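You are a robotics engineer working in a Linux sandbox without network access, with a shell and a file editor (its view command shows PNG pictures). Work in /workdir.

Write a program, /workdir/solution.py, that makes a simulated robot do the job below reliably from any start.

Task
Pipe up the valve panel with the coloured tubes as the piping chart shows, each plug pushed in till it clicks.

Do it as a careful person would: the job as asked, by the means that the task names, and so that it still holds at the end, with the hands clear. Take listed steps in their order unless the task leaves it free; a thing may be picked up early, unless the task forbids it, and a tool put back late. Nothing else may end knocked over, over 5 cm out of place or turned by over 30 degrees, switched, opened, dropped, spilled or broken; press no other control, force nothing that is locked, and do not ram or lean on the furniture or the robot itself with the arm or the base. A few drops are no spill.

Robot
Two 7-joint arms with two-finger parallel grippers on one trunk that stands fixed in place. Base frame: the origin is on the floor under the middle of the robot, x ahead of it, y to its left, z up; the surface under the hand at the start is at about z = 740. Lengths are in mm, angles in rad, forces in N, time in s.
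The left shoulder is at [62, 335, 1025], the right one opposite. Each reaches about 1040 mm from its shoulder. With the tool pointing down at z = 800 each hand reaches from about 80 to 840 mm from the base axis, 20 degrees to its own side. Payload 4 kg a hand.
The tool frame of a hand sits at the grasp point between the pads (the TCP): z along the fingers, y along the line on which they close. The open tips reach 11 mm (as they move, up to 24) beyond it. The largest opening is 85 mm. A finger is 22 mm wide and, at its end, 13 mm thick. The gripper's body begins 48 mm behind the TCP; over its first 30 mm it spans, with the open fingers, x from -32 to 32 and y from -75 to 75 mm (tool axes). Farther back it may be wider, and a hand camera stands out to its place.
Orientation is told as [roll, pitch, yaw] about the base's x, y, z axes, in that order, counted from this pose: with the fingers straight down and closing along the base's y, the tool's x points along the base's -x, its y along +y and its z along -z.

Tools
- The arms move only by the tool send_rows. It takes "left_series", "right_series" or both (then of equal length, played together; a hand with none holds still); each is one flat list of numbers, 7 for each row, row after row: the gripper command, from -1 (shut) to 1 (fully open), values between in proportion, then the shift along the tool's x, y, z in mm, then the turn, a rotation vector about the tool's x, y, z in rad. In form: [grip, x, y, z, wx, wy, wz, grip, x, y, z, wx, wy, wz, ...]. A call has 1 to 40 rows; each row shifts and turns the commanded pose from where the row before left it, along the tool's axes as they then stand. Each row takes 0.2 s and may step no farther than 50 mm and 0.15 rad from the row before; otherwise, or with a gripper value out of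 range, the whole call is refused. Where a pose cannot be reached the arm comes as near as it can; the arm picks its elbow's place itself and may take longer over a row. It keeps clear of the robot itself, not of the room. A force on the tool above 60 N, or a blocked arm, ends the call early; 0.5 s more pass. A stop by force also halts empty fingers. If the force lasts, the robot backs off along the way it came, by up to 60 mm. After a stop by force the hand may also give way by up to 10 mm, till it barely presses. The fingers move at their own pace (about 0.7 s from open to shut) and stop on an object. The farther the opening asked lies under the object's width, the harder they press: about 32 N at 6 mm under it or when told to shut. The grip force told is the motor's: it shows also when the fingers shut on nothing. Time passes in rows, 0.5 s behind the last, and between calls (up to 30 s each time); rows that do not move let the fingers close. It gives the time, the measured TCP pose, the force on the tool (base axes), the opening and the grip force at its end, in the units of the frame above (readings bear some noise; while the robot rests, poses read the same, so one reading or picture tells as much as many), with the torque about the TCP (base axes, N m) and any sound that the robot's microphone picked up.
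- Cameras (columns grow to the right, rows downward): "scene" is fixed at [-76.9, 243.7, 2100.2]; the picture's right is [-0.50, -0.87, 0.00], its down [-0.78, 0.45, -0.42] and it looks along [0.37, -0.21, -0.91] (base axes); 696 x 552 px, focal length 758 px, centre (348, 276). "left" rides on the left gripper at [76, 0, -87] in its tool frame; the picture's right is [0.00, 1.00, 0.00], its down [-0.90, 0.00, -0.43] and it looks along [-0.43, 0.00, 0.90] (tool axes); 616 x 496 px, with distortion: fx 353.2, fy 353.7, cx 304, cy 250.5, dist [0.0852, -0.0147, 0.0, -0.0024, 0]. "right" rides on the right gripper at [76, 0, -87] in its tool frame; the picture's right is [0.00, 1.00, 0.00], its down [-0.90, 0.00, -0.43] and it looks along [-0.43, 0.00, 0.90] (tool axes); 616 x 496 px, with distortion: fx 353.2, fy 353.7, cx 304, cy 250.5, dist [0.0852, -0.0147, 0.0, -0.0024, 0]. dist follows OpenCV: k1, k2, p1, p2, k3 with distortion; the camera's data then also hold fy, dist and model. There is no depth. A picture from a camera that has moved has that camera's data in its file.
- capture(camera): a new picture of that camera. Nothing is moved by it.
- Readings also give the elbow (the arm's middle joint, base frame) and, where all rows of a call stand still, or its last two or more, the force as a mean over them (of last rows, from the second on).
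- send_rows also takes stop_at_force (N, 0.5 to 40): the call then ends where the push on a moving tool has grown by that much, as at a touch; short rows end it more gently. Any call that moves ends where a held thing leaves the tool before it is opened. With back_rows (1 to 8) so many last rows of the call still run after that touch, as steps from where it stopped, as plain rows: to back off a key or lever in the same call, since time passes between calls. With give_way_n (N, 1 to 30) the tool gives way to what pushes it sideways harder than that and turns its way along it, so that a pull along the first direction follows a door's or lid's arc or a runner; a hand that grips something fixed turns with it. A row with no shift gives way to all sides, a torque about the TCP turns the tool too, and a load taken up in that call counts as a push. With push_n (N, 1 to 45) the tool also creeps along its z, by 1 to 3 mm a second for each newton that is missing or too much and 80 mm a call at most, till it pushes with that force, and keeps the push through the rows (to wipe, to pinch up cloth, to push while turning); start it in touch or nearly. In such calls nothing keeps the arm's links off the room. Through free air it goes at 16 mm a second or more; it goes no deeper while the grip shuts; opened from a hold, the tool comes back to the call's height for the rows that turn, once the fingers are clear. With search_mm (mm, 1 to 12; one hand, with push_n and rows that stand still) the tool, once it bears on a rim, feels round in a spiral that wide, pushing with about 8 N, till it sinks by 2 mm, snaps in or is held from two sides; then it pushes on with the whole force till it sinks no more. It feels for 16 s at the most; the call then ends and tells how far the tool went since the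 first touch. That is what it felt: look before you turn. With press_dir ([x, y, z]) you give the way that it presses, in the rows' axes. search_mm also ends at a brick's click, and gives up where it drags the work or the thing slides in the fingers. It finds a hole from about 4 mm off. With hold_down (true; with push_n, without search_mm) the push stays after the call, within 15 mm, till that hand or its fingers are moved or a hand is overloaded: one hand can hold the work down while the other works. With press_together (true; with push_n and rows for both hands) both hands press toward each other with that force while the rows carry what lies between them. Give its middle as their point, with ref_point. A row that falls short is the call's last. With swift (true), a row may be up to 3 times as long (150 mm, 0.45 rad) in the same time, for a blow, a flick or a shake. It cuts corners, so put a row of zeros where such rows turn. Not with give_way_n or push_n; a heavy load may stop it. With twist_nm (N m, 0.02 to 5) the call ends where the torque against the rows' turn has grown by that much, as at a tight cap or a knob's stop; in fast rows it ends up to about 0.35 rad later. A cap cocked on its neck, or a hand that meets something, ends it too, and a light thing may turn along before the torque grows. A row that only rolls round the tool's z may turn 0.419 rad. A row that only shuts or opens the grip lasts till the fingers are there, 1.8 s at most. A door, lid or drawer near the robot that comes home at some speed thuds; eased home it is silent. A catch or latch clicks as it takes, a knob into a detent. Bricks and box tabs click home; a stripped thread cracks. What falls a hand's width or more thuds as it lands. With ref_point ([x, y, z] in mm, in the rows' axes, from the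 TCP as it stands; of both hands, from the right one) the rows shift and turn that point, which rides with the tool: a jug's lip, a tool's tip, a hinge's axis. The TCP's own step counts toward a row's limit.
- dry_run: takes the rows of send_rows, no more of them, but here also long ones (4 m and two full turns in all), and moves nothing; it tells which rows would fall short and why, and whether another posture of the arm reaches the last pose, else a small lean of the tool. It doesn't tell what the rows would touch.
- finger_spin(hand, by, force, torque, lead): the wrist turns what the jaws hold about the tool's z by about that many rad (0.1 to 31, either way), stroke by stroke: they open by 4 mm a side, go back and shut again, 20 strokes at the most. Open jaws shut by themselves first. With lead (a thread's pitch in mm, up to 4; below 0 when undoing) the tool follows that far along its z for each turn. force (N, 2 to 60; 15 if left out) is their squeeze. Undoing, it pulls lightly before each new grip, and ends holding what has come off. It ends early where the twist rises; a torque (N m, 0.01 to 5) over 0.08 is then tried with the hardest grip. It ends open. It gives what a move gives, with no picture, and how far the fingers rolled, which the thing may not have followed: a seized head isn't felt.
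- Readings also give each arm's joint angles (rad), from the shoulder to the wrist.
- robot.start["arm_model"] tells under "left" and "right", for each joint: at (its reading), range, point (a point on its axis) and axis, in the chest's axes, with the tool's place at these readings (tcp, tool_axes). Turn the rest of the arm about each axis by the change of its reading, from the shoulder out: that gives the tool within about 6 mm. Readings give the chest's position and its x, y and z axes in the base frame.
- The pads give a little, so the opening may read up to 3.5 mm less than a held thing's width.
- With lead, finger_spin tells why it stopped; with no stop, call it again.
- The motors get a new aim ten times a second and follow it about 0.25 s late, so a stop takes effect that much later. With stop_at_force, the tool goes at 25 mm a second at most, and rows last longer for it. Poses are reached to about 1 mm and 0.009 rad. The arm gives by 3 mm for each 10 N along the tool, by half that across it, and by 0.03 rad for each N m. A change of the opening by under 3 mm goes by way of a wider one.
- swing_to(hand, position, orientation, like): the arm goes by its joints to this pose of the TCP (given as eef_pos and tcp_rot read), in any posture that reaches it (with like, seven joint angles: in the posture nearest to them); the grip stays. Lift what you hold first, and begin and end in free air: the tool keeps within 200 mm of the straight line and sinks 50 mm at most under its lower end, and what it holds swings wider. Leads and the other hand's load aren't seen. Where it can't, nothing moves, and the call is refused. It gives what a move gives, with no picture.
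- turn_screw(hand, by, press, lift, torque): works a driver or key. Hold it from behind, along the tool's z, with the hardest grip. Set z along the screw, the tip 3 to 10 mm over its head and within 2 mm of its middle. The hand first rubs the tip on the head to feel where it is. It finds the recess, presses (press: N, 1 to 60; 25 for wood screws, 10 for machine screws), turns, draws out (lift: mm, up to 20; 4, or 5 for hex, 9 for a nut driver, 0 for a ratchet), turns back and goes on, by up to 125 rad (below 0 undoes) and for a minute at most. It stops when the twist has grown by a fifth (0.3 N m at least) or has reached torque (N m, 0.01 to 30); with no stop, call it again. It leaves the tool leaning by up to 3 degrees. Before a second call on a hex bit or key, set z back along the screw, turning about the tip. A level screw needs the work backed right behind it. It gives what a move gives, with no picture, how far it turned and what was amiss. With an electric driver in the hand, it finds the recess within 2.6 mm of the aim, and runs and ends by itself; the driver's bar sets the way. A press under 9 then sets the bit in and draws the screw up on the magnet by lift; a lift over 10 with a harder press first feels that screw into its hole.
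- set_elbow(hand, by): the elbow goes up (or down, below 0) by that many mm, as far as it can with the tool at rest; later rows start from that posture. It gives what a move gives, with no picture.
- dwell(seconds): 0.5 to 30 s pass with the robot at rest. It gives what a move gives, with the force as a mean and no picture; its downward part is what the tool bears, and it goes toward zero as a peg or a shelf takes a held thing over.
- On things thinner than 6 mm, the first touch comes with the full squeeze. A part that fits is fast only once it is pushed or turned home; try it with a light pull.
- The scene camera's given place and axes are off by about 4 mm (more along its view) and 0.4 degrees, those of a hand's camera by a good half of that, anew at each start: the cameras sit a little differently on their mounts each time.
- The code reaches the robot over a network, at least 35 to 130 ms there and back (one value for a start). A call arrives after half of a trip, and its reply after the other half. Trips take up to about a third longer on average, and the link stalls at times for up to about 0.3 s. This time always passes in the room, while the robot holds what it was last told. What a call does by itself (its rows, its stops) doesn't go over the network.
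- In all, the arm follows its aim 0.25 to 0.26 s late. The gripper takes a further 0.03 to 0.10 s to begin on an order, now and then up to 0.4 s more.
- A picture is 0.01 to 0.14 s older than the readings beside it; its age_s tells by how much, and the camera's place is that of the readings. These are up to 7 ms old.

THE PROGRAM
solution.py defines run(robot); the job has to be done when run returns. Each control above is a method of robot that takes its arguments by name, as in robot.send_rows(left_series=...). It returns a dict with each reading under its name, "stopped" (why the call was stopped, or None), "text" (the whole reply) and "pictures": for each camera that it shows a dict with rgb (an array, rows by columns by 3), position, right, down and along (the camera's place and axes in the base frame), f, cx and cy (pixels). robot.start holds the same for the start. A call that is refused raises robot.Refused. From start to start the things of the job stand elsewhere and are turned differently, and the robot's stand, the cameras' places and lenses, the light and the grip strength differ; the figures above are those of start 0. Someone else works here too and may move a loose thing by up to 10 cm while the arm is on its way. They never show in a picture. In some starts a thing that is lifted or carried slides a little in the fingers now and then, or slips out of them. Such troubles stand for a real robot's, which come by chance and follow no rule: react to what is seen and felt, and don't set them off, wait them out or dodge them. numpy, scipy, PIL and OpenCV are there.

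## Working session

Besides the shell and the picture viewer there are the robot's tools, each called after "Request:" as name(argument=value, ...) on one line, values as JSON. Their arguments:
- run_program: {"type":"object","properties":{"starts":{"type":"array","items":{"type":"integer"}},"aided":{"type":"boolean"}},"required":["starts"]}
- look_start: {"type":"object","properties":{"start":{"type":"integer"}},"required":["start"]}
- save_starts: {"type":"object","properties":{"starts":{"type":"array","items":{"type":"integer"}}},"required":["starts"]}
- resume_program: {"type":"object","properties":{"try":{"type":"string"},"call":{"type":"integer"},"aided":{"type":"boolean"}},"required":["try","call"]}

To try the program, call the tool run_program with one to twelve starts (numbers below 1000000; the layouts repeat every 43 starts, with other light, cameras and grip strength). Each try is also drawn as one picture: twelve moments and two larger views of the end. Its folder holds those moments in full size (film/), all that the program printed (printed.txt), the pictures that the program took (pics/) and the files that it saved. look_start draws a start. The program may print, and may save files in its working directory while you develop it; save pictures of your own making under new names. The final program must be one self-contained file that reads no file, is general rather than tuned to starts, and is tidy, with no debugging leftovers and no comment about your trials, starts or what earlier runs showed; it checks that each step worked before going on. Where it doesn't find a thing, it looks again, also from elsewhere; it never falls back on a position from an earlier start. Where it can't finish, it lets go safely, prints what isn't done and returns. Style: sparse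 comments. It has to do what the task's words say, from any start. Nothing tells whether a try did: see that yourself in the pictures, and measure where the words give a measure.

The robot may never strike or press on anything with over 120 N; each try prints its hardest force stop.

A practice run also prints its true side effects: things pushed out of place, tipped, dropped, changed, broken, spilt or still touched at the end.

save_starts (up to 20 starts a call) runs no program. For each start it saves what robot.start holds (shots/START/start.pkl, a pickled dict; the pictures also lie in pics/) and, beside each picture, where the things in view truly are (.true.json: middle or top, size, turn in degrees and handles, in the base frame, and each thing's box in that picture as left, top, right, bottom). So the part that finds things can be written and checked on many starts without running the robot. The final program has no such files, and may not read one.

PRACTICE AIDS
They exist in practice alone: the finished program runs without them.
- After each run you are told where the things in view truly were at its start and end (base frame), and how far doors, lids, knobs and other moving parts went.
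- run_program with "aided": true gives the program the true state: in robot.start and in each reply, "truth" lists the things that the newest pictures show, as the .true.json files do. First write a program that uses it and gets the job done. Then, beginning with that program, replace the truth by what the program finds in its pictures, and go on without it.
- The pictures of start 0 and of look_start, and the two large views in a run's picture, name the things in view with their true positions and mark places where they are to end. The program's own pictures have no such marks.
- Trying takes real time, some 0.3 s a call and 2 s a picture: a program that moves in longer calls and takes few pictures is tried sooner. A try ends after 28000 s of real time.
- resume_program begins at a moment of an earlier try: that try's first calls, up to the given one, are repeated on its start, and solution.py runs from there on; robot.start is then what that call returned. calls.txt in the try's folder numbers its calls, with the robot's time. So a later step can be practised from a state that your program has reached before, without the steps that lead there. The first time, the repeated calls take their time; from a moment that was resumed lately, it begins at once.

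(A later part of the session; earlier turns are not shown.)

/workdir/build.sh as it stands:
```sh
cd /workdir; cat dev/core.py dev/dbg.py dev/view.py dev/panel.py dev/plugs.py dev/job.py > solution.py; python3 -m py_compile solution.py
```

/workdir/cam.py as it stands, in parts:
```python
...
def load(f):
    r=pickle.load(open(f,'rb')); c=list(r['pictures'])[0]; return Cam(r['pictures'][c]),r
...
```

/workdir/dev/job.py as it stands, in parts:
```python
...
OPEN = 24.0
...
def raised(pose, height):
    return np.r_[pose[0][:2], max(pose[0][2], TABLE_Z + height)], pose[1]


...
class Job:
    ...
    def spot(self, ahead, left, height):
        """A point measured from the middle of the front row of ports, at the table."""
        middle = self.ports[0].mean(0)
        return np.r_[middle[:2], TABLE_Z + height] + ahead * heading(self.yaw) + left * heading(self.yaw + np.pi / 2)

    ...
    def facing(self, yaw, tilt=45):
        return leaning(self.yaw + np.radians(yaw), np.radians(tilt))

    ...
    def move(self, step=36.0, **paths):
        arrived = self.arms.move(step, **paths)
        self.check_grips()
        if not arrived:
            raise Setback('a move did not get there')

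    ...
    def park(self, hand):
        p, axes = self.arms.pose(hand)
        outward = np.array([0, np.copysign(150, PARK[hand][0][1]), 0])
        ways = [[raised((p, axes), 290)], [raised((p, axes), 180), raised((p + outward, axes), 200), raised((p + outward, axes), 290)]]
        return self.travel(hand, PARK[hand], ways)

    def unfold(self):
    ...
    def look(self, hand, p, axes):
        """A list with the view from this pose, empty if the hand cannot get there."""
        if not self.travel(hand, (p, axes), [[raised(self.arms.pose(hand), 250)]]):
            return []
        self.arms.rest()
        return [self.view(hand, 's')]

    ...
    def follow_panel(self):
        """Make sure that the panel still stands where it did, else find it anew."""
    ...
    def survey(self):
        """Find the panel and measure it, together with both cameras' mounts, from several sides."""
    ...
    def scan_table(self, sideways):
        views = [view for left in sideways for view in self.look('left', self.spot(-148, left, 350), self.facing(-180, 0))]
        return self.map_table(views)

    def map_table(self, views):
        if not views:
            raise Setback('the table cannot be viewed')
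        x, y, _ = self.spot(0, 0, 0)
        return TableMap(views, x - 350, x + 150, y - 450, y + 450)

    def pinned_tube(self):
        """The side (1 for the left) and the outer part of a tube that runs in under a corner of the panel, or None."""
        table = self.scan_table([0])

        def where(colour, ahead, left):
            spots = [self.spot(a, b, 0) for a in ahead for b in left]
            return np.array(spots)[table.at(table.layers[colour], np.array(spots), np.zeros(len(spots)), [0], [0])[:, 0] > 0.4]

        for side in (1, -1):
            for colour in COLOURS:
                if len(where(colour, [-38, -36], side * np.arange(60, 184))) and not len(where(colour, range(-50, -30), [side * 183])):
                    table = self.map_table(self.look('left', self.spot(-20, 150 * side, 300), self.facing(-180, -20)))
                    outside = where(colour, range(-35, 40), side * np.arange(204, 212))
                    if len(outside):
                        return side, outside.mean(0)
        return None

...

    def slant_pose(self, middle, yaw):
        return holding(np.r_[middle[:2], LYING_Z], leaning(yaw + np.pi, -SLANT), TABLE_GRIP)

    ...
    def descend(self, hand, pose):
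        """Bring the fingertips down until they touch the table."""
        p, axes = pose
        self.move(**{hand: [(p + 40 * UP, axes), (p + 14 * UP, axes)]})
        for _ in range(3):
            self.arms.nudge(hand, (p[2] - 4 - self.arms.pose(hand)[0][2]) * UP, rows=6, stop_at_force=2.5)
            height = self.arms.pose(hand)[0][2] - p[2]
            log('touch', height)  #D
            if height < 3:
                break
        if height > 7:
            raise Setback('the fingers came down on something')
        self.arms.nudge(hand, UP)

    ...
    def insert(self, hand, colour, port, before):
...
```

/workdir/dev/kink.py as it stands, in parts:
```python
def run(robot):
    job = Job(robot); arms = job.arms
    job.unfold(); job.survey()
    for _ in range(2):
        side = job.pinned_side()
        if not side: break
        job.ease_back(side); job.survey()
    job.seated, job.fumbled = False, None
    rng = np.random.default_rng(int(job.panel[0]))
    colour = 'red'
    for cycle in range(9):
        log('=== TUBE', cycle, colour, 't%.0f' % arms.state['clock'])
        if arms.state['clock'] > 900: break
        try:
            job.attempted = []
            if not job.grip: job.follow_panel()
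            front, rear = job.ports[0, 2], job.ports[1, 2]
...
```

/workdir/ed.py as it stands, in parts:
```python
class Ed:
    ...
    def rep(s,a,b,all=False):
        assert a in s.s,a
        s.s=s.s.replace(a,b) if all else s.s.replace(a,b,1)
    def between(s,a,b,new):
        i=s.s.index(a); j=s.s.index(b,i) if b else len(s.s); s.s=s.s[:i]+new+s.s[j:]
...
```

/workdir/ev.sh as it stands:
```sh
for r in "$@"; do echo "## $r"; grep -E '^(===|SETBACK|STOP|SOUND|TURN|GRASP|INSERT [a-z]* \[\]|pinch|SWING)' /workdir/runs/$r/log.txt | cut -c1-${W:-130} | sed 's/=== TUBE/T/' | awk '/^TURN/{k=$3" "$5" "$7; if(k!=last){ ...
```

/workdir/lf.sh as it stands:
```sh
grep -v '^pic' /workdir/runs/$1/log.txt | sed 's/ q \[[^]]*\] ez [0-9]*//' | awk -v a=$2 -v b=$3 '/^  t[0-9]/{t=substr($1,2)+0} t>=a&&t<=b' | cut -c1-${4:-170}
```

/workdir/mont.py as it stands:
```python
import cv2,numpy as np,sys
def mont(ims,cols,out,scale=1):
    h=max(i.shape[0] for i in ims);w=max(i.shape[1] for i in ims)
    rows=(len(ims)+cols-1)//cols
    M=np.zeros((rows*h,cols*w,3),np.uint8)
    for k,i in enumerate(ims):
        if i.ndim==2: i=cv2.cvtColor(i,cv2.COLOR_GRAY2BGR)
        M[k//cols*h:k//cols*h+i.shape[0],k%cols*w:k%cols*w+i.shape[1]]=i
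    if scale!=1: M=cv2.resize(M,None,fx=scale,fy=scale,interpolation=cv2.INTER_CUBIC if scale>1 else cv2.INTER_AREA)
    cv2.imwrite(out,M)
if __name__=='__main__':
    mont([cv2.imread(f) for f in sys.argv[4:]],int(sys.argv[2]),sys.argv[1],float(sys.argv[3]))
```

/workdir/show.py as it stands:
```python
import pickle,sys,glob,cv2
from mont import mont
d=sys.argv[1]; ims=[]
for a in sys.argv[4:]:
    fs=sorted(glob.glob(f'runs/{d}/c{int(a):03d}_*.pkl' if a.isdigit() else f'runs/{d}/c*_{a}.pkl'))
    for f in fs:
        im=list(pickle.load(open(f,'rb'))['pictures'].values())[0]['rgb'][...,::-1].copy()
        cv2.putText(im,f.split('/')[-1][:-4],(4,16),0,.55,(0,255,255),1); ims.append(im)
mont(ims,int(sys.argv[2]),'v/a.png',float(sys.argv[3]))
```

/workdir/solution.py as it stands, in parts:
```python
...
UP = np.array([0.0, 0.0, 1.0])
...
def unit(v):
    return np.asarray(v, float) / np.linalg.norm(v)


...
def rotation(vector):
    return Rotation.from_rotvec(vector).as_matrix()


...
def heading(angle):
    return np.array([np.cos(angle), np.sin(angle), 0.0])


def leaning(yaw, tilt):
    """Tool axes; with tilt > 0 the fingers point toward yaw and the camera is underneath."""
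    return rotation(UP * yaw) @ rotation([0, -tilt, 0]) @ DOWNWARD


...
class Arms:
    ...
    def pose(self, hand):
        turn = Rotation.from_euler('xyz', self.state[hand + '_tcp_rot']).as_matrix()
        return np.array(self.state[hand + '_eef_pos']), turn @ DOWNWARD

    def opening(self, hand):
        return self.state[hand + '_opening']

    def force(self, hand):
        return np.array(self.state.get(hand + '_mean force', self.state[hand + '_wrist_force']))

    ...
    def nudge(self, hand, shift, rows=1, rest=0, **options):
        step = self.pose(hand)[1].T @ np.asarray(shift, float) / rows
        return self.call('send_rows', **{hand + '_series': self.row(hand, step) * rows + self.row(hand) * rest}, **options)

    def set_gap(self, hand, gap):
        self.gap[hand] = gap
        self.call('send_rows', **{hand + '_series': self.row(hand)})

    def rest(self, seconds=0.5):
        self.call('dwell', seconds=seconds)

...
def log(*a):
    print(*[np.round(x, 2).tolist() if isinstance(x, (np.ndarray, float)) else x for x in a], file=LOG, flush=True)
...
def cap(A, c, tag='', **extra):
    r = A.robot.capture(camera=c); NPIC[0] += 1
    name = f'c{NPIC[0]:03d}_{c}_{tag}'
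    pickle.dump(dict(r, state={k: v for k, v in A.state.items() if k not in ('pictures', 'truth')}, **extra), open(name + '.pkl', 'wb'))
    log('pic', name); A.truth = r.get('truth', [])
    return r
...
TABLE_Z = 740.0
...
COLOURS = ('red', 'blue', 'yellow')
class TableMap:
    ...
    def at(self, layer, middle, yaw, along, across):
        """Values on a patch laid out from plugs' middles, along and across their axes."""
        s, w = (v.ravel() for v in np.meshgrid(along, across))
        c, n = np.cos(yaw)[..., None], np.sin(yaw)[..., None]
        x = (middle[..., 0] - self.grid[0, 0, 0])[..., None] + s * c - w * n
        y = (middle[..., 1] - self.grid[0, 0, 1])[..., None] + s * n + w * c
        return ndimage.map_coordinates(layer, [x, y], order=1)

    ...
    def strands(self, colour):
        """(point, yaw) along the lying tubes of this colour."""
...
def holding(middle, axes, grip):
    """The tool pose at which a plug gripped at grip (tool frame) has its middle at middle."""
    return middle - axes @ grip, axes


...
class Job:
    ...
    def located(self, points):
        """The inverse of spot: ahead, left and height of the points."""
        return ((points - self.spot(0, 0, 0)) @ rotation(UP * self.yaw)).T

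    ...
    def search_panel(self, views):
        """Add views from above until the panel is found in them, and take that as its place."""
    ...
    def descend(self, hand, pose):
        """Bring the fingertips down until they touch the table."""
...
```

View /workdir/v/a.png

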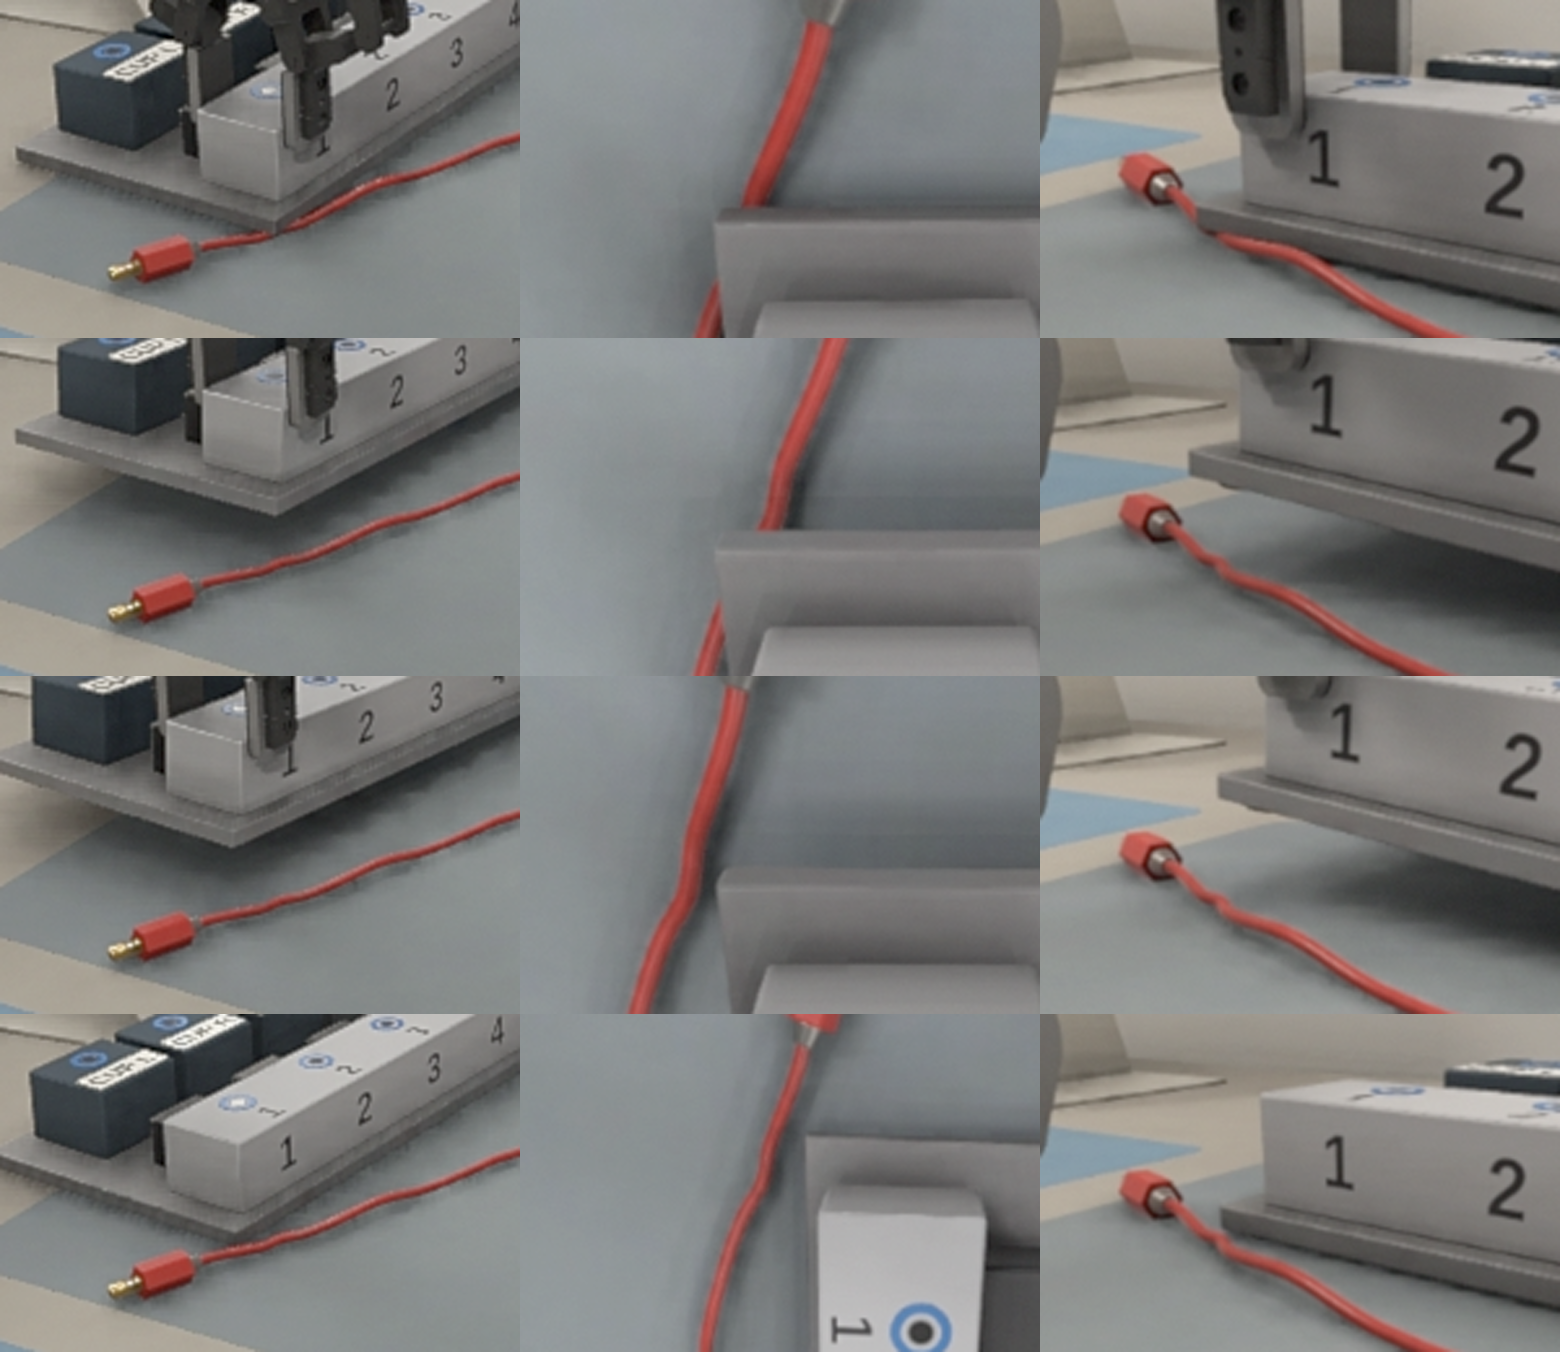

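```bash
cd /workdir; python3 - <<'E'
import sys; sys.path.insert(0,'/workdir')
from ed import Ed
with Ed('job.py') as e:
    e.between("    def pinned_tube(self):", "    def slant_pose(self", '''    def pinned_side(self):
        """The side (1 for the left, -1 for the right) on which a tube runs in under a corner of the panel, else 0."""
        def lies(table, colour, ahead, left):
            spots = np.array([self.spot(a, b, 0) for a in ahead for b in left])
            return table.at(table.layers[colour], spots, np.zeros(len(spots)), [0], [0]).max() > 0.4

        front = self.scan_table([0])
        for side in (1, -1):
            for colour in COLOURS:
                if lies(front, colour, [-38, -36], side * np.arange(60, 184)) and not lies(front, colour, range(-50, -30), [side * 183]):
                    end = self.map_table(self.look('left', self.spot(-20, 150 * side, 300), self.facing(-180, -20)))
                    if lies(end, colour, range(-35, 40), side * np.arange(204, 212)):
                        return side
        return 0

    def free_tube(self, side):
        """Lift one end of the panel by its front block and set it down a little farther back, off the tube."""
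        arms, hand = self.arms, 'left' if side > 0 else 'right'
        block = self.spot(-7, 150 * side, 52), self.facing(-90, 0)
        self.park('left')
        arms.gap[hand] = 62
        there = arms.move(**{hand: [raised(block, 200), raised(block, 90)]}) and arms.move(12, **{hand: [block]})
        # A wedged tube comes along at first and drops out only when the panel is set down.
        for back in (30, 18) if there else ():
            arms.set_gap(hand, 0)
            for _ in range(10):
                if arms.pose(hand)[0][2] < block[0][2] + 24 and arms.force(hand)[2] > -30:
                    arms.nudge(hand, 5 * UP, rows=3, rest=2)
            log('SOUND LIFT', arms.force(hand), arms.pose(hand)[0][2] - TABLE_Z, arms.opening(hand))  #D
            cap(arms, 'scene', 'x')  #D
            p, axes = arms.pose(hand)
            arms.move(4, **{hand: [(p + back * heading(self.yaw), rotation(UP * -side * back / 330) @ axes)]})
            arms.rest()
            log('SOUND BACK', arms.force(hand), arms.pose(hand)[0] - p, arms.state[hand + '_wrist_torque'])  #D
            for _ in range(25):
                if arms.force(hand)[2] < -3:
                    arms.nudge(hand, -3 * UP, rest=3)
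            log('SOUND LOWER', arms.force(hand), arms.pose(hand)[0][2] - TABLE_Z)  #D
            arms.set_gap(hand, 62)
            cap(arms, 'scene', 'x')  #D
        arms.move(20, **{hand: [raised(arms.pose(hand), 200)]})
        arms.gap[hand] = OPEN
        self.park(hand)

''')
    e.rep("""        for _ in range(3):
            pinned = job.pinned_tube()
            if not pinned:
                break
            job.free_tube(*pinned)
            job.survey()
""","""        side = job.pinned_side()
        if side:
            job.free_tube(side)
            job.survey()
""")
E
cat ed.py; grep -n 'def slant_pose' dev/job.py; cat > dev/pin.py <<'E'

def run(robot):
    job = Job(robot); arms = job.arms
    job.unfold(); job.survey()
    side = job.pinned_side()
    log('SOUND PINNED', side)
    job.free_tube(side); job.follow_panel()
    log('SOUND PINNED', job.pinned_side())
    job.look('left', job.spot(-20, 170, 200), job.facing(-180, -20))
E
sh build.sh && cat dev/pin.py >> solution.py
```

```text
class Ed:
    def __init__(s,p): s.p='/workdir/dev/'+p; s.s=open(s.p).read()
    def rep(s,a,b,all=False):
        assert a in s.s,a
        s.s=s.s.replace(a,b) if all else s.s.replace(a,b,1)
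    def between(s,a,b,new):
        i=s.s.index(a); j=s.s.index(b,i) if b else len(s.s); s.s=s.s[:i]+new+s.s[j:]
    def __enter__(s): return s
    def __exit__(s,t,*a):
        if t is None: open(s.p,'w').write(s.s)
245:    def slant_pose(self, middle, yaw):
```

Request:
run_program(starts=[15,58,101])

```text
start 15: the program ran to its end; ended at 192 s after 144 calls; force stops 0; side effects: none; picture: runs/032_start15/film.png
truly, at the start (base frame, mm): yellow tube middle [274.0, 11.0, 743.0]; yellow plug middle [259.0, 154.0, 746.0], turned -102.0 degrees; yellow plug middle [288.0, -132.0, 746.0], turned -115.0 degrees; yellow tube middle [292.0, 132.0, 743.0]; yellow plug middle [294.0, 275.0, 746.0], turned -109.0 degrees; yellow plug middle [289.0, -12.0, 746.0], turned -122.0 degrees; blue tube middle [319.0, -65.0, 743.0]; blue plug middle [327.0, 78.0, 746.0], turned -132.0 degrees; blue plug middle [311.0, -209.0, 746.0], turned -70.0 degrees; blue tube middle [355.0, 78.0, 743.0]; blue plug middle [346.0, 221.0, 746.0], turned -126.0 degrees; blue plug middle [364.0, -65.0, 746.0], turned -63.0 degrees; red tube middle [378.0, -28.0, 743.0]; red plug middle [388.0, 115.0, 746.0], turned -106.0 degrees; red plug middle [367.0, -171.0, 746.0], turned -126.0 degrees; red tube middle [452.0, 120.0, 744.0]
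truly, at the end (base frame, mm): yellow tube middle [274.0, 11.0, 743.0]; yellow plug middle [259.0, 154.0, 746.0], turned -102.0 degrees; yellow plug middle [288.0, -132.0, 746.0], turned -115.0 degrees; yellow tube middle [292.0, 132.0, 743.0]; yellow plug middle [294.0, 275.0, 746.0], turned -109.0 degrees; yellow plug middle [289.0, -12.0, 746.0], turned -122.0 degrees; blue tube middle [319.0, -65.0, 743.0]; blue plug middle [327.0, 78.0, 746.0], turned -132.0 degrees; blue plug middle [311.0, -209.0, 746.0], turned -70.0 degrees; blue tube middle [355.0, 78.0, 743.0]; blue plug middle [346.0, 221.0, 746.0], turned -126.0 degrees; blue plug middle [364.0, -65.0, 746.0], turned -63.0 degrees; red tube middle [378.0, -28.0, 743.0]; red plug middle [388.0, 115.0, 746.0], turned -106.0 degrees; red plug middle [367.0, -171.0, 746.0], turned -126.0 degrees; red tube middle [482.0, 142.0, 744.0]

start 58: the program ran to its end; ended at 183 s after 138 calls; force stops 0; side effects: none; picture: runs/032_start58/film.png
truly, at the start (base frame, mm): yellow tube middle [274.0, 11.0, 743.0]; yellow plug middle [259.0, 154.0, 746.0], turned -102.0 degrees; yellow plug middle [288.0, -132.0, 746.0], turned -115.0 degrees; yellow tube middle [292.0, 132.0, 743.0]; yellow plug middle [294.0, 275.0, 746.0], turned -109.0 degrees; yellow plug middle [289.0, -12.0, 746.0], turned -122.0 degrees; blue tube middle [319.0, -65.0, 743.0]; blue plug middle [327.0, 78.0, 746.0], turned -132.0 degrees; blue plug middle [311.0, -209.0, 746.0], turned -70.0 degrees; blue tube middle [355.0, 78.0, 743.0]; blue plug middle [346.0, 221.0, 746.0], turned -126.0 degrees; blue plug middle [364.0, -65.0, 746.0], turned -63.0 degrees; red tube middle [378.0, -28.0, 743.0];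 red plug middle [388.0, 115.0, 746.0], turned -106.0 degrees; red plug middle [367.0, -171.0, 746.0], turned -126.0 degrees; red tube middle [452.0, 120.0, 744.0]
truly, at the end (base frame, mm): yellow tube middle [274.0, 11.0, 743.0]; yellow plug middle [259.0, 154.0, 746.0], turned -102.0 degrees; yellow plug middle [288.0, -132.0, 746.0], turned -115.0 degrees; yellow tube middle [292.0, 132.0, 743.0]; yellow plug middle [289.0, -12.0, 746.0], turned -122.0 degrees; blue tube middle [319.0, -65.0, 743.0]; blue plug middle [327.0, 78.0, 746.0], turned -132.0 degrees; blue plug middle [311.0, -209.0, 746.0], turned -70.0 degrees; blue tube middle [355.0, 78.0, 743.0]; blue plug middle [346.0, 221.0, 746.0], turned -126.0 degrees; blue plug middle [364.0, -65.0, 746.0], turned -63.0 degrees; red tube middle [378.0, -28.0, 743.0]; red plug middle [388.0, 115.0, 746.0], turned -106.0 degrees; red plug middle [367.0, -171.0, 746.0], turned -126.0 degrees; red tube middle [482.0, 140.0, 744.0]; red plug middle [531.0, 273.0, 747.0], turned 168.0 degrees

start 101: the program ran to its end; ended at 198 s after 145 calls; force stops 1, the hardest at 60 N; side effects: none; picture: runs/032_start101/film.png
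truly, at the start (base frame, mm): yellow tube middle [274.0, 11.0, 743.0]; yellow plug middle [259.0, 154.0, 746.0], turned -102.0 degrees; yellow plug middle [288.0, -132.0, 746.0], turned -115.0 degrees; yellow tube middle [292.0, 132.0, 743.0]; yellow plug middle [294.0, 275.0, 746.0], turned -109.0 degrees; yellow plug middle [289.0, -12.0, 746.0], turned -122.0 degrees; blue tube middle [319.0, -65.0, 743.0]; blue plug middle [327.0, 78.0, 746.0], turned -132.0 degrees; blue plug middle [311.0, -209.0, 746.0], turned -70.0 degrees; blue tube middle [355.0, 78.0, 743.0]; blue plug middle [346.0, 221.0, 746.0], turned -126.0 degrees; blue plug middle [364.0, -65.0, 746.0], turned -63.0 degrees; red tube middle [378.0, -28.0, 743.0]; red plug middle [388.0, 115.0, 746.0], turned -106.0 degrees; red plug middle [367.0, -171.0, 746.0], turned -126.0 degrees; red tube middle [452.0, 120.0, 744.0]
truly, at the end (base frame, mm): yellow tube middle [274.0, 11.0, 743.0]; yellow plug middle [259.0, 154.0, 746.0], turned -102.0 degrees; yellow plug middle [288.0, -132.0, 746.0], turned -115.0 degrees; yellow tube middle [292.0, 132.0, 743.0]; yellow plug middle [294.0, 275.0, 746.0], turned -109.0 degrees; yellow plug middle [289.0, -12.0, 746.0], turned -122.0 degrees; blue tube middle [319.0, -65.0, 743.0]; blue plug middle [327.0, 78.0, 746.0], turned -132.0 degrees; blue plug middle [311.0, -209.0, 746.0], turned -70.0 degrees; blue tube middle [355.0, 78.0, 743.0]; blue plug middle [346.0, 221.0, 746.0], turned -126.0 degrees; blue plug middle [364.0, -65.0, 746.0], turned -63.0 degrees; red tube middle [378.0, -28.0, 743.0]; red plug middle [388.0, 115.0, 746.0], turned -106.0 degrees; red plug middle [367.0, -171.0, 746.0], turned -126.0 degrees; red tube middle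 [484.0, 141.0, 743.0]
```

```bash
cd /workdir; sh ev.sh 032_start15 032_start58 032_start101; grep -B4 -A4 STOP runs/032_start101/log.txt | cut -c1-260; python3 - <<'E'
import pickle,glob,cv2,numpy as np
rows=[]
for s in (15,58,101):
    fs=sorted(glob.glob(f'runs/032_start{s}/c*_x.pkl'))[:4]+sorted(glob.glob(f'runs/032_start{s}/c*_s.pkl'))[-1:]
    rows.append(np.hstack([cv2.resize(list(pickle.load(open(f,'rb'))['pictures'].values())[0]['rgb'][...,::-1][(slice(200,480),slice(100,450)) if 'scene' in f else (slice(60,340),slice(130,480))],(380,304)) for f in fs]))
cv2.imwrite('v/a.png',np.vstack(rows))
E
```

```text
## 032_start15
SOUND PINNED 1
SOUND LIFT [3.24, -7.15, -20.98] 77.5 43.9
SOUND BACK [-1.89, 5.69, -18.39] [28.2, 9.4, 2.9] [0.11, -0.19, 0.01]
SOUND LOWER [-6.92, 11.3, -0.74] 60.1
SOUND LIFT [-0.42, 2.9, -19.69] 77.5 44.2
SOUND BACK [-1.59, 8.19, -18.27] [16.2, 4.6, 1.0] [0.21, 0.08, 0.38]
SOUND LOWER [-5.98, 11.19, -2.82] 62.3
SOUND MOVED [578.49, 34.39, -0.06]
SOUND PINNED 1

## 032_start58
SOUND PINNED 1
SOUND LIFT [3.95, -6.88, -20.51] 78.5 44.1
SOUND BACK [-0.35, 7.34, -18.18] [29.6, 10.7, 1.7] [0.14, -0.18, 0.1]
SOUND LOWER [-4.66, 10.2, -2.76] 60.6
SOUND LIFT [-0.27, 2.59, -19.36] 88.5 44.0
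SOUND BACK [-1.09, 5.43, -18.72] [17.7, 2.5, 0.8] [-0.12, -0.17, 0.2]
STOP t143 stopped in row 4 (left hand): the held thing left the tool; the commanded pose is now the measured one
SOUND LOWER [0.02, 0.26, -0.23] 96.7
SOUND MOVED [577.81, 33.12, -0.07]
SOUND PINNED 1

## 032_start101
SOUND PINNED 1
SOUND LIFT [4.69, -7.71, -21.65] 79.0 43.8
SOUND BACK [-1.1, 6.82, -18.23] [29.5, 10.8, 2.7] [0.17, -0.24, 0.03]
SOUND LOWER [-5.65, 12.07, -0.56] 58.2
SOUND LIFT [0.19, 3.64, -19.03] 77.0 44.1
SOUND BACK [-1.99, 9.36, -17.67] [17.5, 2.4, 0.5] [0.06, -0.23, 0.2]
STOP t155 stopped in row 4 (left hand): the force on the tool passed its limit at 60 N (the readings are from after the stop); the
SOUND LOWER [-0.09, 0.29, -2.15] 60.6
SOUND MOVED [577.48, 34.71, -0.07]
SOUND PINNED 1

  t148.9 l [534.5, 187.0, 810.7] [-94, -1] F [-1.45, 9.94, -17.69] o 44.1 q [0.4, 0.7, 0.2, 1.6, -0.2, 0.8, -1.6] ez 1339
  t150.3 l [532.9, 186.3, 807.0] [-94, -1] F [-1.66, 10.23, -17.59] o 44.1 q [0.4, 0.7, 0.2, 1.6, -0.2, 0.8, -1.6] ez 1339
  t151.7 l [536.1, 187.1, 804.8] [-94, -1] F [-1.83, 10.86, -17.38] o 44.1 q [0.4, 0.7, 0.2, 1.7, -0.2, 0.8, -1.6] ez 1339
  t153.1 l [533.4, 187.8, 802.7] [-94, -1] F [-2.08, 10.92, -17.54] o 44.1 q [0.4, 0.7, 0.2, 1.7, -0.2, 0.8, -1.6] ez 1334
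STOP t155 stopped in row 4 (left hand): the force on the tool passed its limit at 60 N (the readings are from after the stop); the commanded pose is now the measured one
  t154.7 l [534.0, 186.2, 801.3] [-94, -1] F [-1.62, 11.4, -16.25] o 44.1 q [0.4, 0.7, 0.2, 1.7, -0.2, 0.8, -1.6] ez 1334 stops so far: 1, the hardest at 60 N stopped in row 4 (left hand): the force on the tool passed its limit at 60 N (the readings are from a
  t156.1 l [534.0, 186.3, 800.9] [-94, -1] F [2.2, -1.01, -8.69] o 44.1 q [0.4, 0.7, 0.2, 1.7, -0.2, 0.8, -1.6] ez 1334 stops so far: 1, the hardest at 60 N
  t157.5 l [534.4, 187.1, 800.6] [-94, -1] F [-0.09, 0.29, -2.15] o 44.1 q [0.4, 0.7, 0.2, 1.7, -0.2, 0.8, -1.6] ez 1335 stops so far: 1, the hardest at 60 N
SOUND LOWER [-0.09, 0.29, -2.15] 60.6
```

View /workdir/v/a.png

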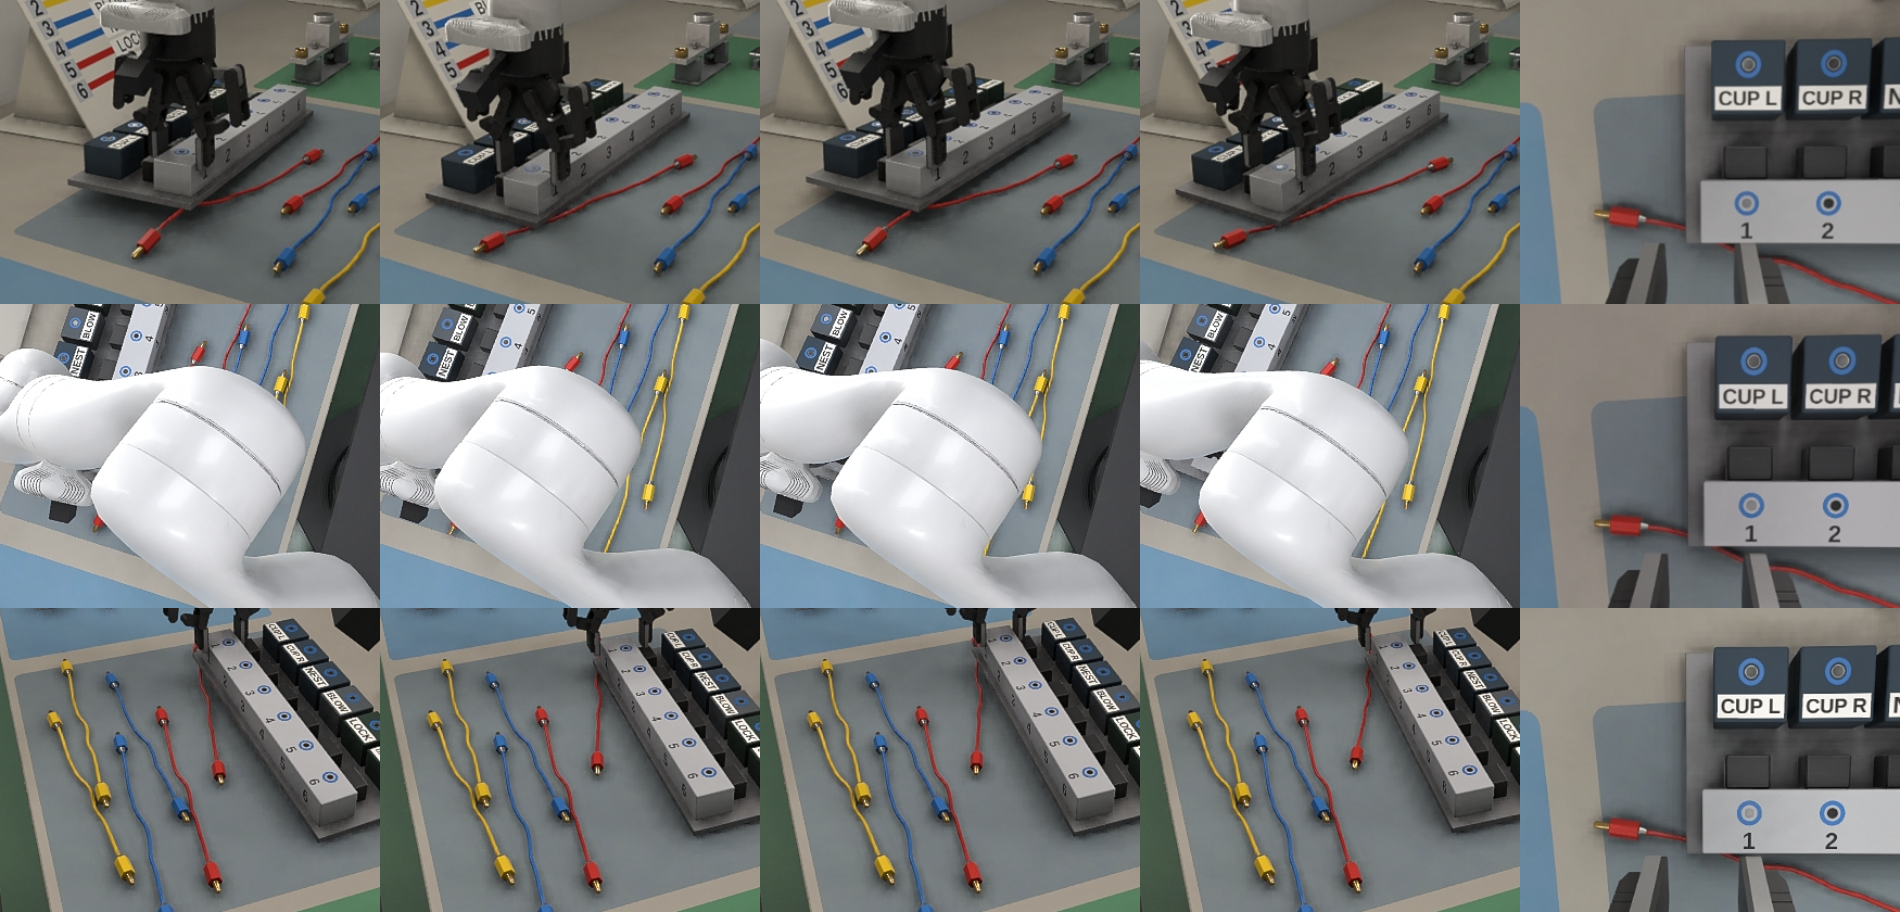

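```bash
cd /workdir; cat > dev/pin2.py <<'E'

def run(robot):
    job = Job(robot); arms = job.arms
    job.unfold(); job.survey()
    table = job.scan_table([0])
    point, yaw = min(table.strands('red'), key=lambda s: np.linalg.norm(s[0] - job.spot(-70, 10, 6)))
    log('SOUND POINT', job.located(point), np.degrees(yaw - job.yaw))
    yaw = yaw - np.pi
    pinch = holding(np.r_[point[:2], TABLE_Z + 0.5], leaning(yaw, -0.5), [-11, 0, 23.5])
    block = job.spot(-7, 150, 52), job.facing(-90, 0)
    job.park('left')
    arms.gap['right'] = 16
    job.move(right=[raised(pinch, 200), raised(pinch, 70)])
    job.descend('right', pinch)
    arms.set_gap('right', 0)
    log('SOUND PINCH', arms.opening('right'))
    foot = job.spot(-23, 172, 0)
    p, axes = arms.pose('right')
    path = [(foot + 0.93 * rotation(UP * -a) @ ((p - foot) * [1, 1, 0]) + (p[2] - TABLE_Z + 10) * UP, rotation(UP * -a) @ axes) for a in (0.2, 0.4, 0.65)]
    job.move(12, right=path)
    arms.gap['left'] = 62
    job.move(left=[raised(block, 250), raised(block, 90)])
    job.move(12, left=[block])
    arms.set_gap('left', 0)
    def shots():
        arms.rest()
        for c in ('scene', 'left', 'right'): cap(arms, c, 'x')
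    for _ in range(14):
        if arms.pose('left')[0][2] > block[0][2] + 24 or arms.force('left')[2] < -33: break
        arms.nudge('left', 5 * UP, rows=3, rest=2)
    shots()
    away = unit((arms.pose('right')[0] - foot) * [1, 1, 0])
    for _ in range(20):
        arms.nudge('right', 5 * away, rows=2, rest=3)
        log('SOUND PULL', arms.force('right'), arms.force('left'), job.located(arms.pose('right')[0]), job.located(arms.pose('left')[0]), arms.opening('right'))
        if np.linalg.norm(arms.force('right')) > 32: break
    shots()
    arms.set_gap('right', 16)
    for _ in range(25):
        if arms.force('left')[2] > -3: break
        arms.nudge('left', -3 * UP, rest=3)
    arms.set_gap('left', 62)
    arms.move(20, left=[raised(arms.pose('left'), 200)])
    shots()
E
sh build.sh && cat dev/pin2.py >> solution.py
```

```text
(no output)
```

Request:
run_program(starts=[15])

```text
start 15: the program ran to its end; ended at 159 s after 113 calls; force stops 0; side effects: none; picture: runs/033_start15/film.png
truly, at the start (base frame, mm): yellow tube middle [274.0, 11.0, 743.0]; yellow plug middle [259.0, 154.0, 746.0], turned -102.0 degrees; yellow plug middle [288.0, -132.0, 746.0], turned -115.0 degrees; yellow tube middle [292.0, 132.0, 743.0]; yellow plug middle [294.0, 275.0, 746.0], turned -109.0 degrees; yellow plug middle [289.0, -12.0, 746.0], turned -122.0 degrees; blue tube middle [319.0, -65.0, 743.0]; blue plug middle [327.0, 78.0, 746.0], turned -132.0 degrees; blue plug middle [311.0, -209.0, 746.0], turned -70.0 degrees; blue tube middle [355.0, 78.0, 743.0]; blue plug middle [346.0, 221.0, 746.0], turned -126.0 degrees; blue plug middle [364.0, -65.0, 746.0], turned -63.0 degrees; red tube middle [378.0, -28.0, 743.0];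 red plug middle [388.0, 115.0, 746.0], turned -106.0 degrees; red plug middle [367.0, -171.0, 746.0], turned -126.0 degrees; red tube middle [452.0, 120.0, 744.0]
truly, at the end (base frame, mm): yellow tube middle [270.0, 10.0, 743.0]; yellow plug middle [259.0, 153.0, 746.0], turned 52.0 degrees; yellow tube middle [285.0, 113.0, 743.0]; yellow plug middle [293.0, 256.0, 746.0], turned -101.0 degrees; yellow plug middle [280.0, -31.0, 746.0], turned -39.0 degrees; blue tube middle [298.0, -66.0, 743.0]; blue plug middle [291.0, 77.0, 746.0], turned -168.0 degrees; blue tube middle [339.0, 78.0, 743.0]; blue plug middle [345.0, 220.0, 746.0], turned 27.0 degrees; blue plug middle [360.0, -63.0, 746.0], turned 177.0 degrees; red tube middle [359.0, -28.0, 743.0]; red plug middle [336.0, 113.0, 747.0], turned 95.0 degrees; red plug middle [368.0, -170.0, 746.0], turned -60.0 degrees; red tube middle [347.0, 99.0, 749.0]; red plug middle [401.0, 219.0, 747.0], turned 83.0 degrees; red plug middle [294.0, -16.0, 748.0], turned -72.0 degrees
```

```bash
cd /workdir; sh lf.sh 033_start15 70 200 170 | grep -v '^  t'; python3 show.py 033_start15 3 0.8 x
```

```text
SOUND POINT [-71.4, 11.03, 6.5] 70.98
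touch -0.3
SOUND PINCH 2.6
SOUND PULL [-0.15, -0.35, -0.11] [4.05, -8.55, -21.26] [-153.73, 75.26, 36.5] [-8.36, 146.84, 78.0] 2.6
SOUND PULL [0.0, 0.06, 0.02] [4.1, -8.79, -21.35] [-159.17, 72.13, 38.6] [-8.24, 147.03, 78.1] 2.6
SOUND PULL [0.5, 0.37, 0.15] [3.79, -8.07, -21.53] [-162.94, 71.19, 36.7] [-8.34, 147.04, 78.1] 2.6
SOUND PULL [2.19, 1.73, -0.08] [1.71, -8.63, -20.92] [-166.24, 67.12, 38.2] [-10.22, 147.47, 77.7] 2.6
SOUND PULL [4.67, 4.12, -0.13] [-1.24, -9.99, -21.04] [-169.53, 65.94, 38.4] [-11.04, 148.53, 77.0] 2.6
SOUND PULL [7.09, 6.03, 0.32] [-3.06, -10.96, -21.15] [-172.32, 64.64, 38.6] [-12.65, 147.04, 77.2] 2.6
SOUND PULL [8.97, 7.78, 0.2] [-5.67, -11.96, -21.28] [-173.33, 61.7, 39.5] [-15.37, 146.83, 75.4] 2.6
SOUND PULL [10.65, 9.36, 0.1] [-8.17, -11.0, -20.83] [-178.2, 60.94, 40.9] [-16.02, 147.68, 76.1] 2.6
SOUND PULL [12.99, 11.43, 0.12] [-11.03, -12.08, -20.81] [-179.59, 58.23, 42.6] [-18.57, 147.06, 75.5] 2.6
SOUND PULL [15.09, 13.45, 0.26] [-13.57, -11.69, -17.89] [-182.07, 55.8, 42.6] [-21.49, 146.86, 76.7] 2.6
SOUND PULL [17.51, 16.04, -0.27] [-16.41, -12.44, -16.66] [-183.85, 54.62, 43.3] [-21.07, 147.03, 77.2] 2.6
STOP t137 stopped in row 5 (left hand): the held thing left the tool; the commanded pose is now the measured one
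SOUND PULL [14.02, 12.44, -0.81] [-10.69, -3.56, -1.47] [-195.6, 45.82, 39.3] [-1.7, 151.69, 91.2] 2.6
SOUND PULL [6.7, 5.8, -0.72] [-0.07, -0.1, 0.01] [-196.72, 45.6, 39.0] [-1.79, 151.79, 90.9] 2.6
SOUND PULL [6.26, 5.6, -0.31] [0.18, -0.05, 0.18] [-201.08, 42.0, 38.8] [-1.79, 151.79, 90.9] 2.6
SOUND PULL [6.51, 5.95, -0.85] [-0.02, 0.05, -0.13] [-204.88, 39.26, 40.1] [-1.79, 151.79, 90.9] 2.4
SOUND PULL [6.42, 6.26, -0.61] [-0.12, -0.19, 0.03] [-208.68, 36.62, 39.4] [-1.79, 151.79, 90.9] 2.4
SOUND PULL [6.42, 5.79, -0.81] [-0.09, -0.25, -0.02] [-213.99, 33.78, 39.6] [-1.79, 151.79, 90.9] 2.4
SOUND PULL [6.23, 5.92, -0.66] [-0.06, -0.02, 0.33] [-217.21, 30.8, 38.8] [-1.79, 151.79, 90.9] 2.4
SOUND PULL [6.4, 6.15, -0.81] [-0.1, -0.23, 0.13] [-221.71, 28.01, 40.2] [-1.79, 151.89, 90.9] 2.4
SOUND PULL [6.24, 5.75, -0.84] [0.0, -0.15, 0.05] [-226.15, 23.31, 39.7] [-1.79, 151.79, 90.9] 2.4
```

View /workdir/v/a.png

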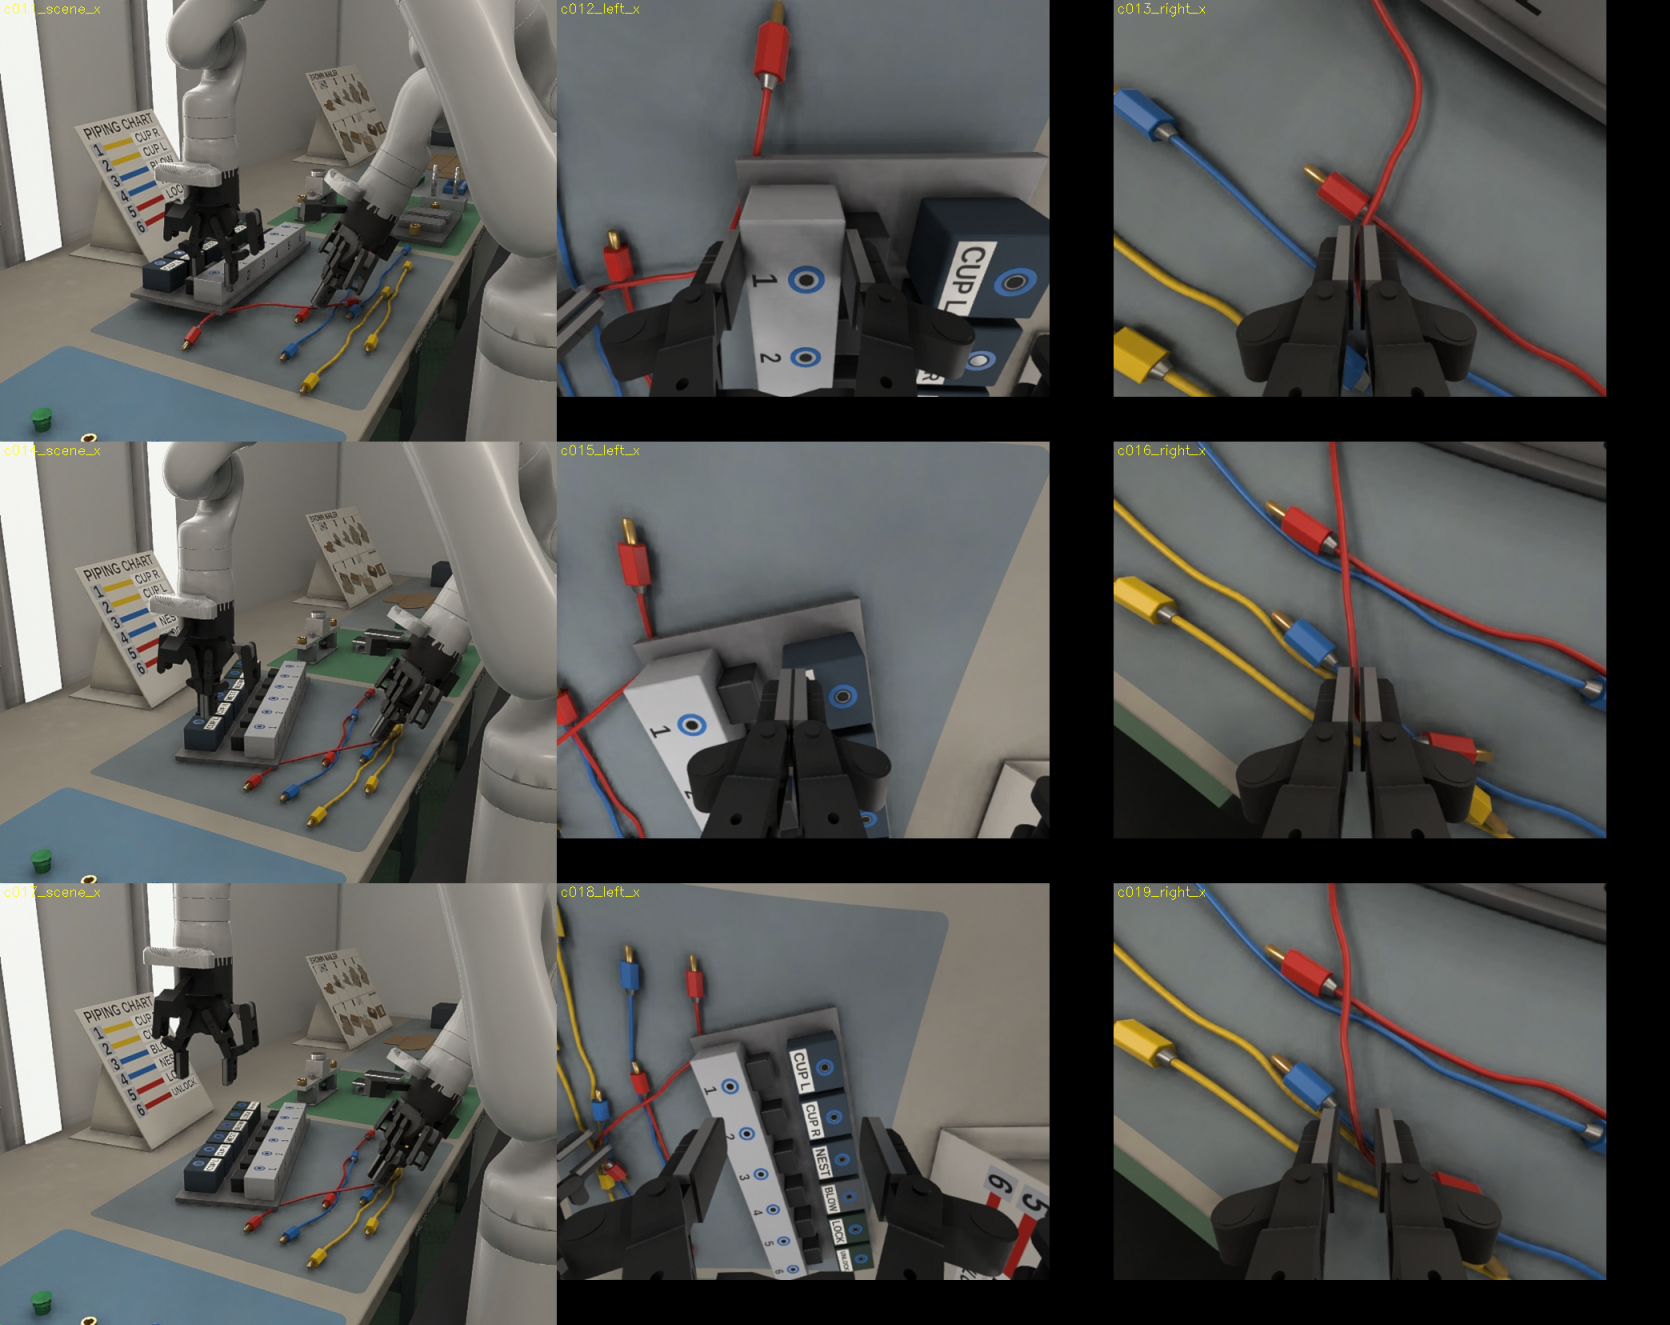

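```bash
cd /workdir; cat > dev/pin2.py <<'E'

def run(robot):
    job = Job(robot); arms = job.arms
    job.unfold(); job.search_panel([])
    block = job.spot(-7, 150, 53), job.facing(-90, 0)
    job.park('left')
    arms.gap['left'] = 62
    job.move(left=[raised(block, 200), raised(block, 90)])
    arms.gap['right'] = 85
    for pose in [(job.spot(-130, 40, 75), job.facing(35, 45)), (job.spot(-130, 40, 85), job.facing(20, 45)), (job.spot(-110, 40, 85), job.facing(0, 40))]:
        if arms.move(right=[raised(pose, 200), pose]): break
    for cycle in range(8):
        way = 1 - 2 * (cycle % 2)
        p = arms.pose('left')[0] if cycle else block[0]
        arms.move(12, left=[(np.r_[p[:2], block[0][2]], block[1])])
        arms.set_gap('left', 0)
        for _ in range(14):
            if arms.pose('left')[0][2] > block[0][2] + 26 or arms.force('left')[2] < -33: break
            arms.nudge('left', 5 * UP, rows=3, rest=2)
        cap(arms, 'right', 'x')
        for _ in range(4):
            arms.nudge('left', way * 9 * heading(job.yaw), rows=3, rest=2)
        log('SOUND BACK', arms.force('left'), arms.pose('left')[0] - TABLE_Z * UP, arms.state['left_wrist_torque'])
        cap(arms, 'right', 'x')
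        for _ in range(25):
            if arms.force('left')[2] > -3: break
            arms.nudge('left', -3 * UP, rest=3)
        arms.set_gap('left', 62)
E
sh build.sh && cat dev/pin2.py >> solution.py
```

```text
(no output)
```

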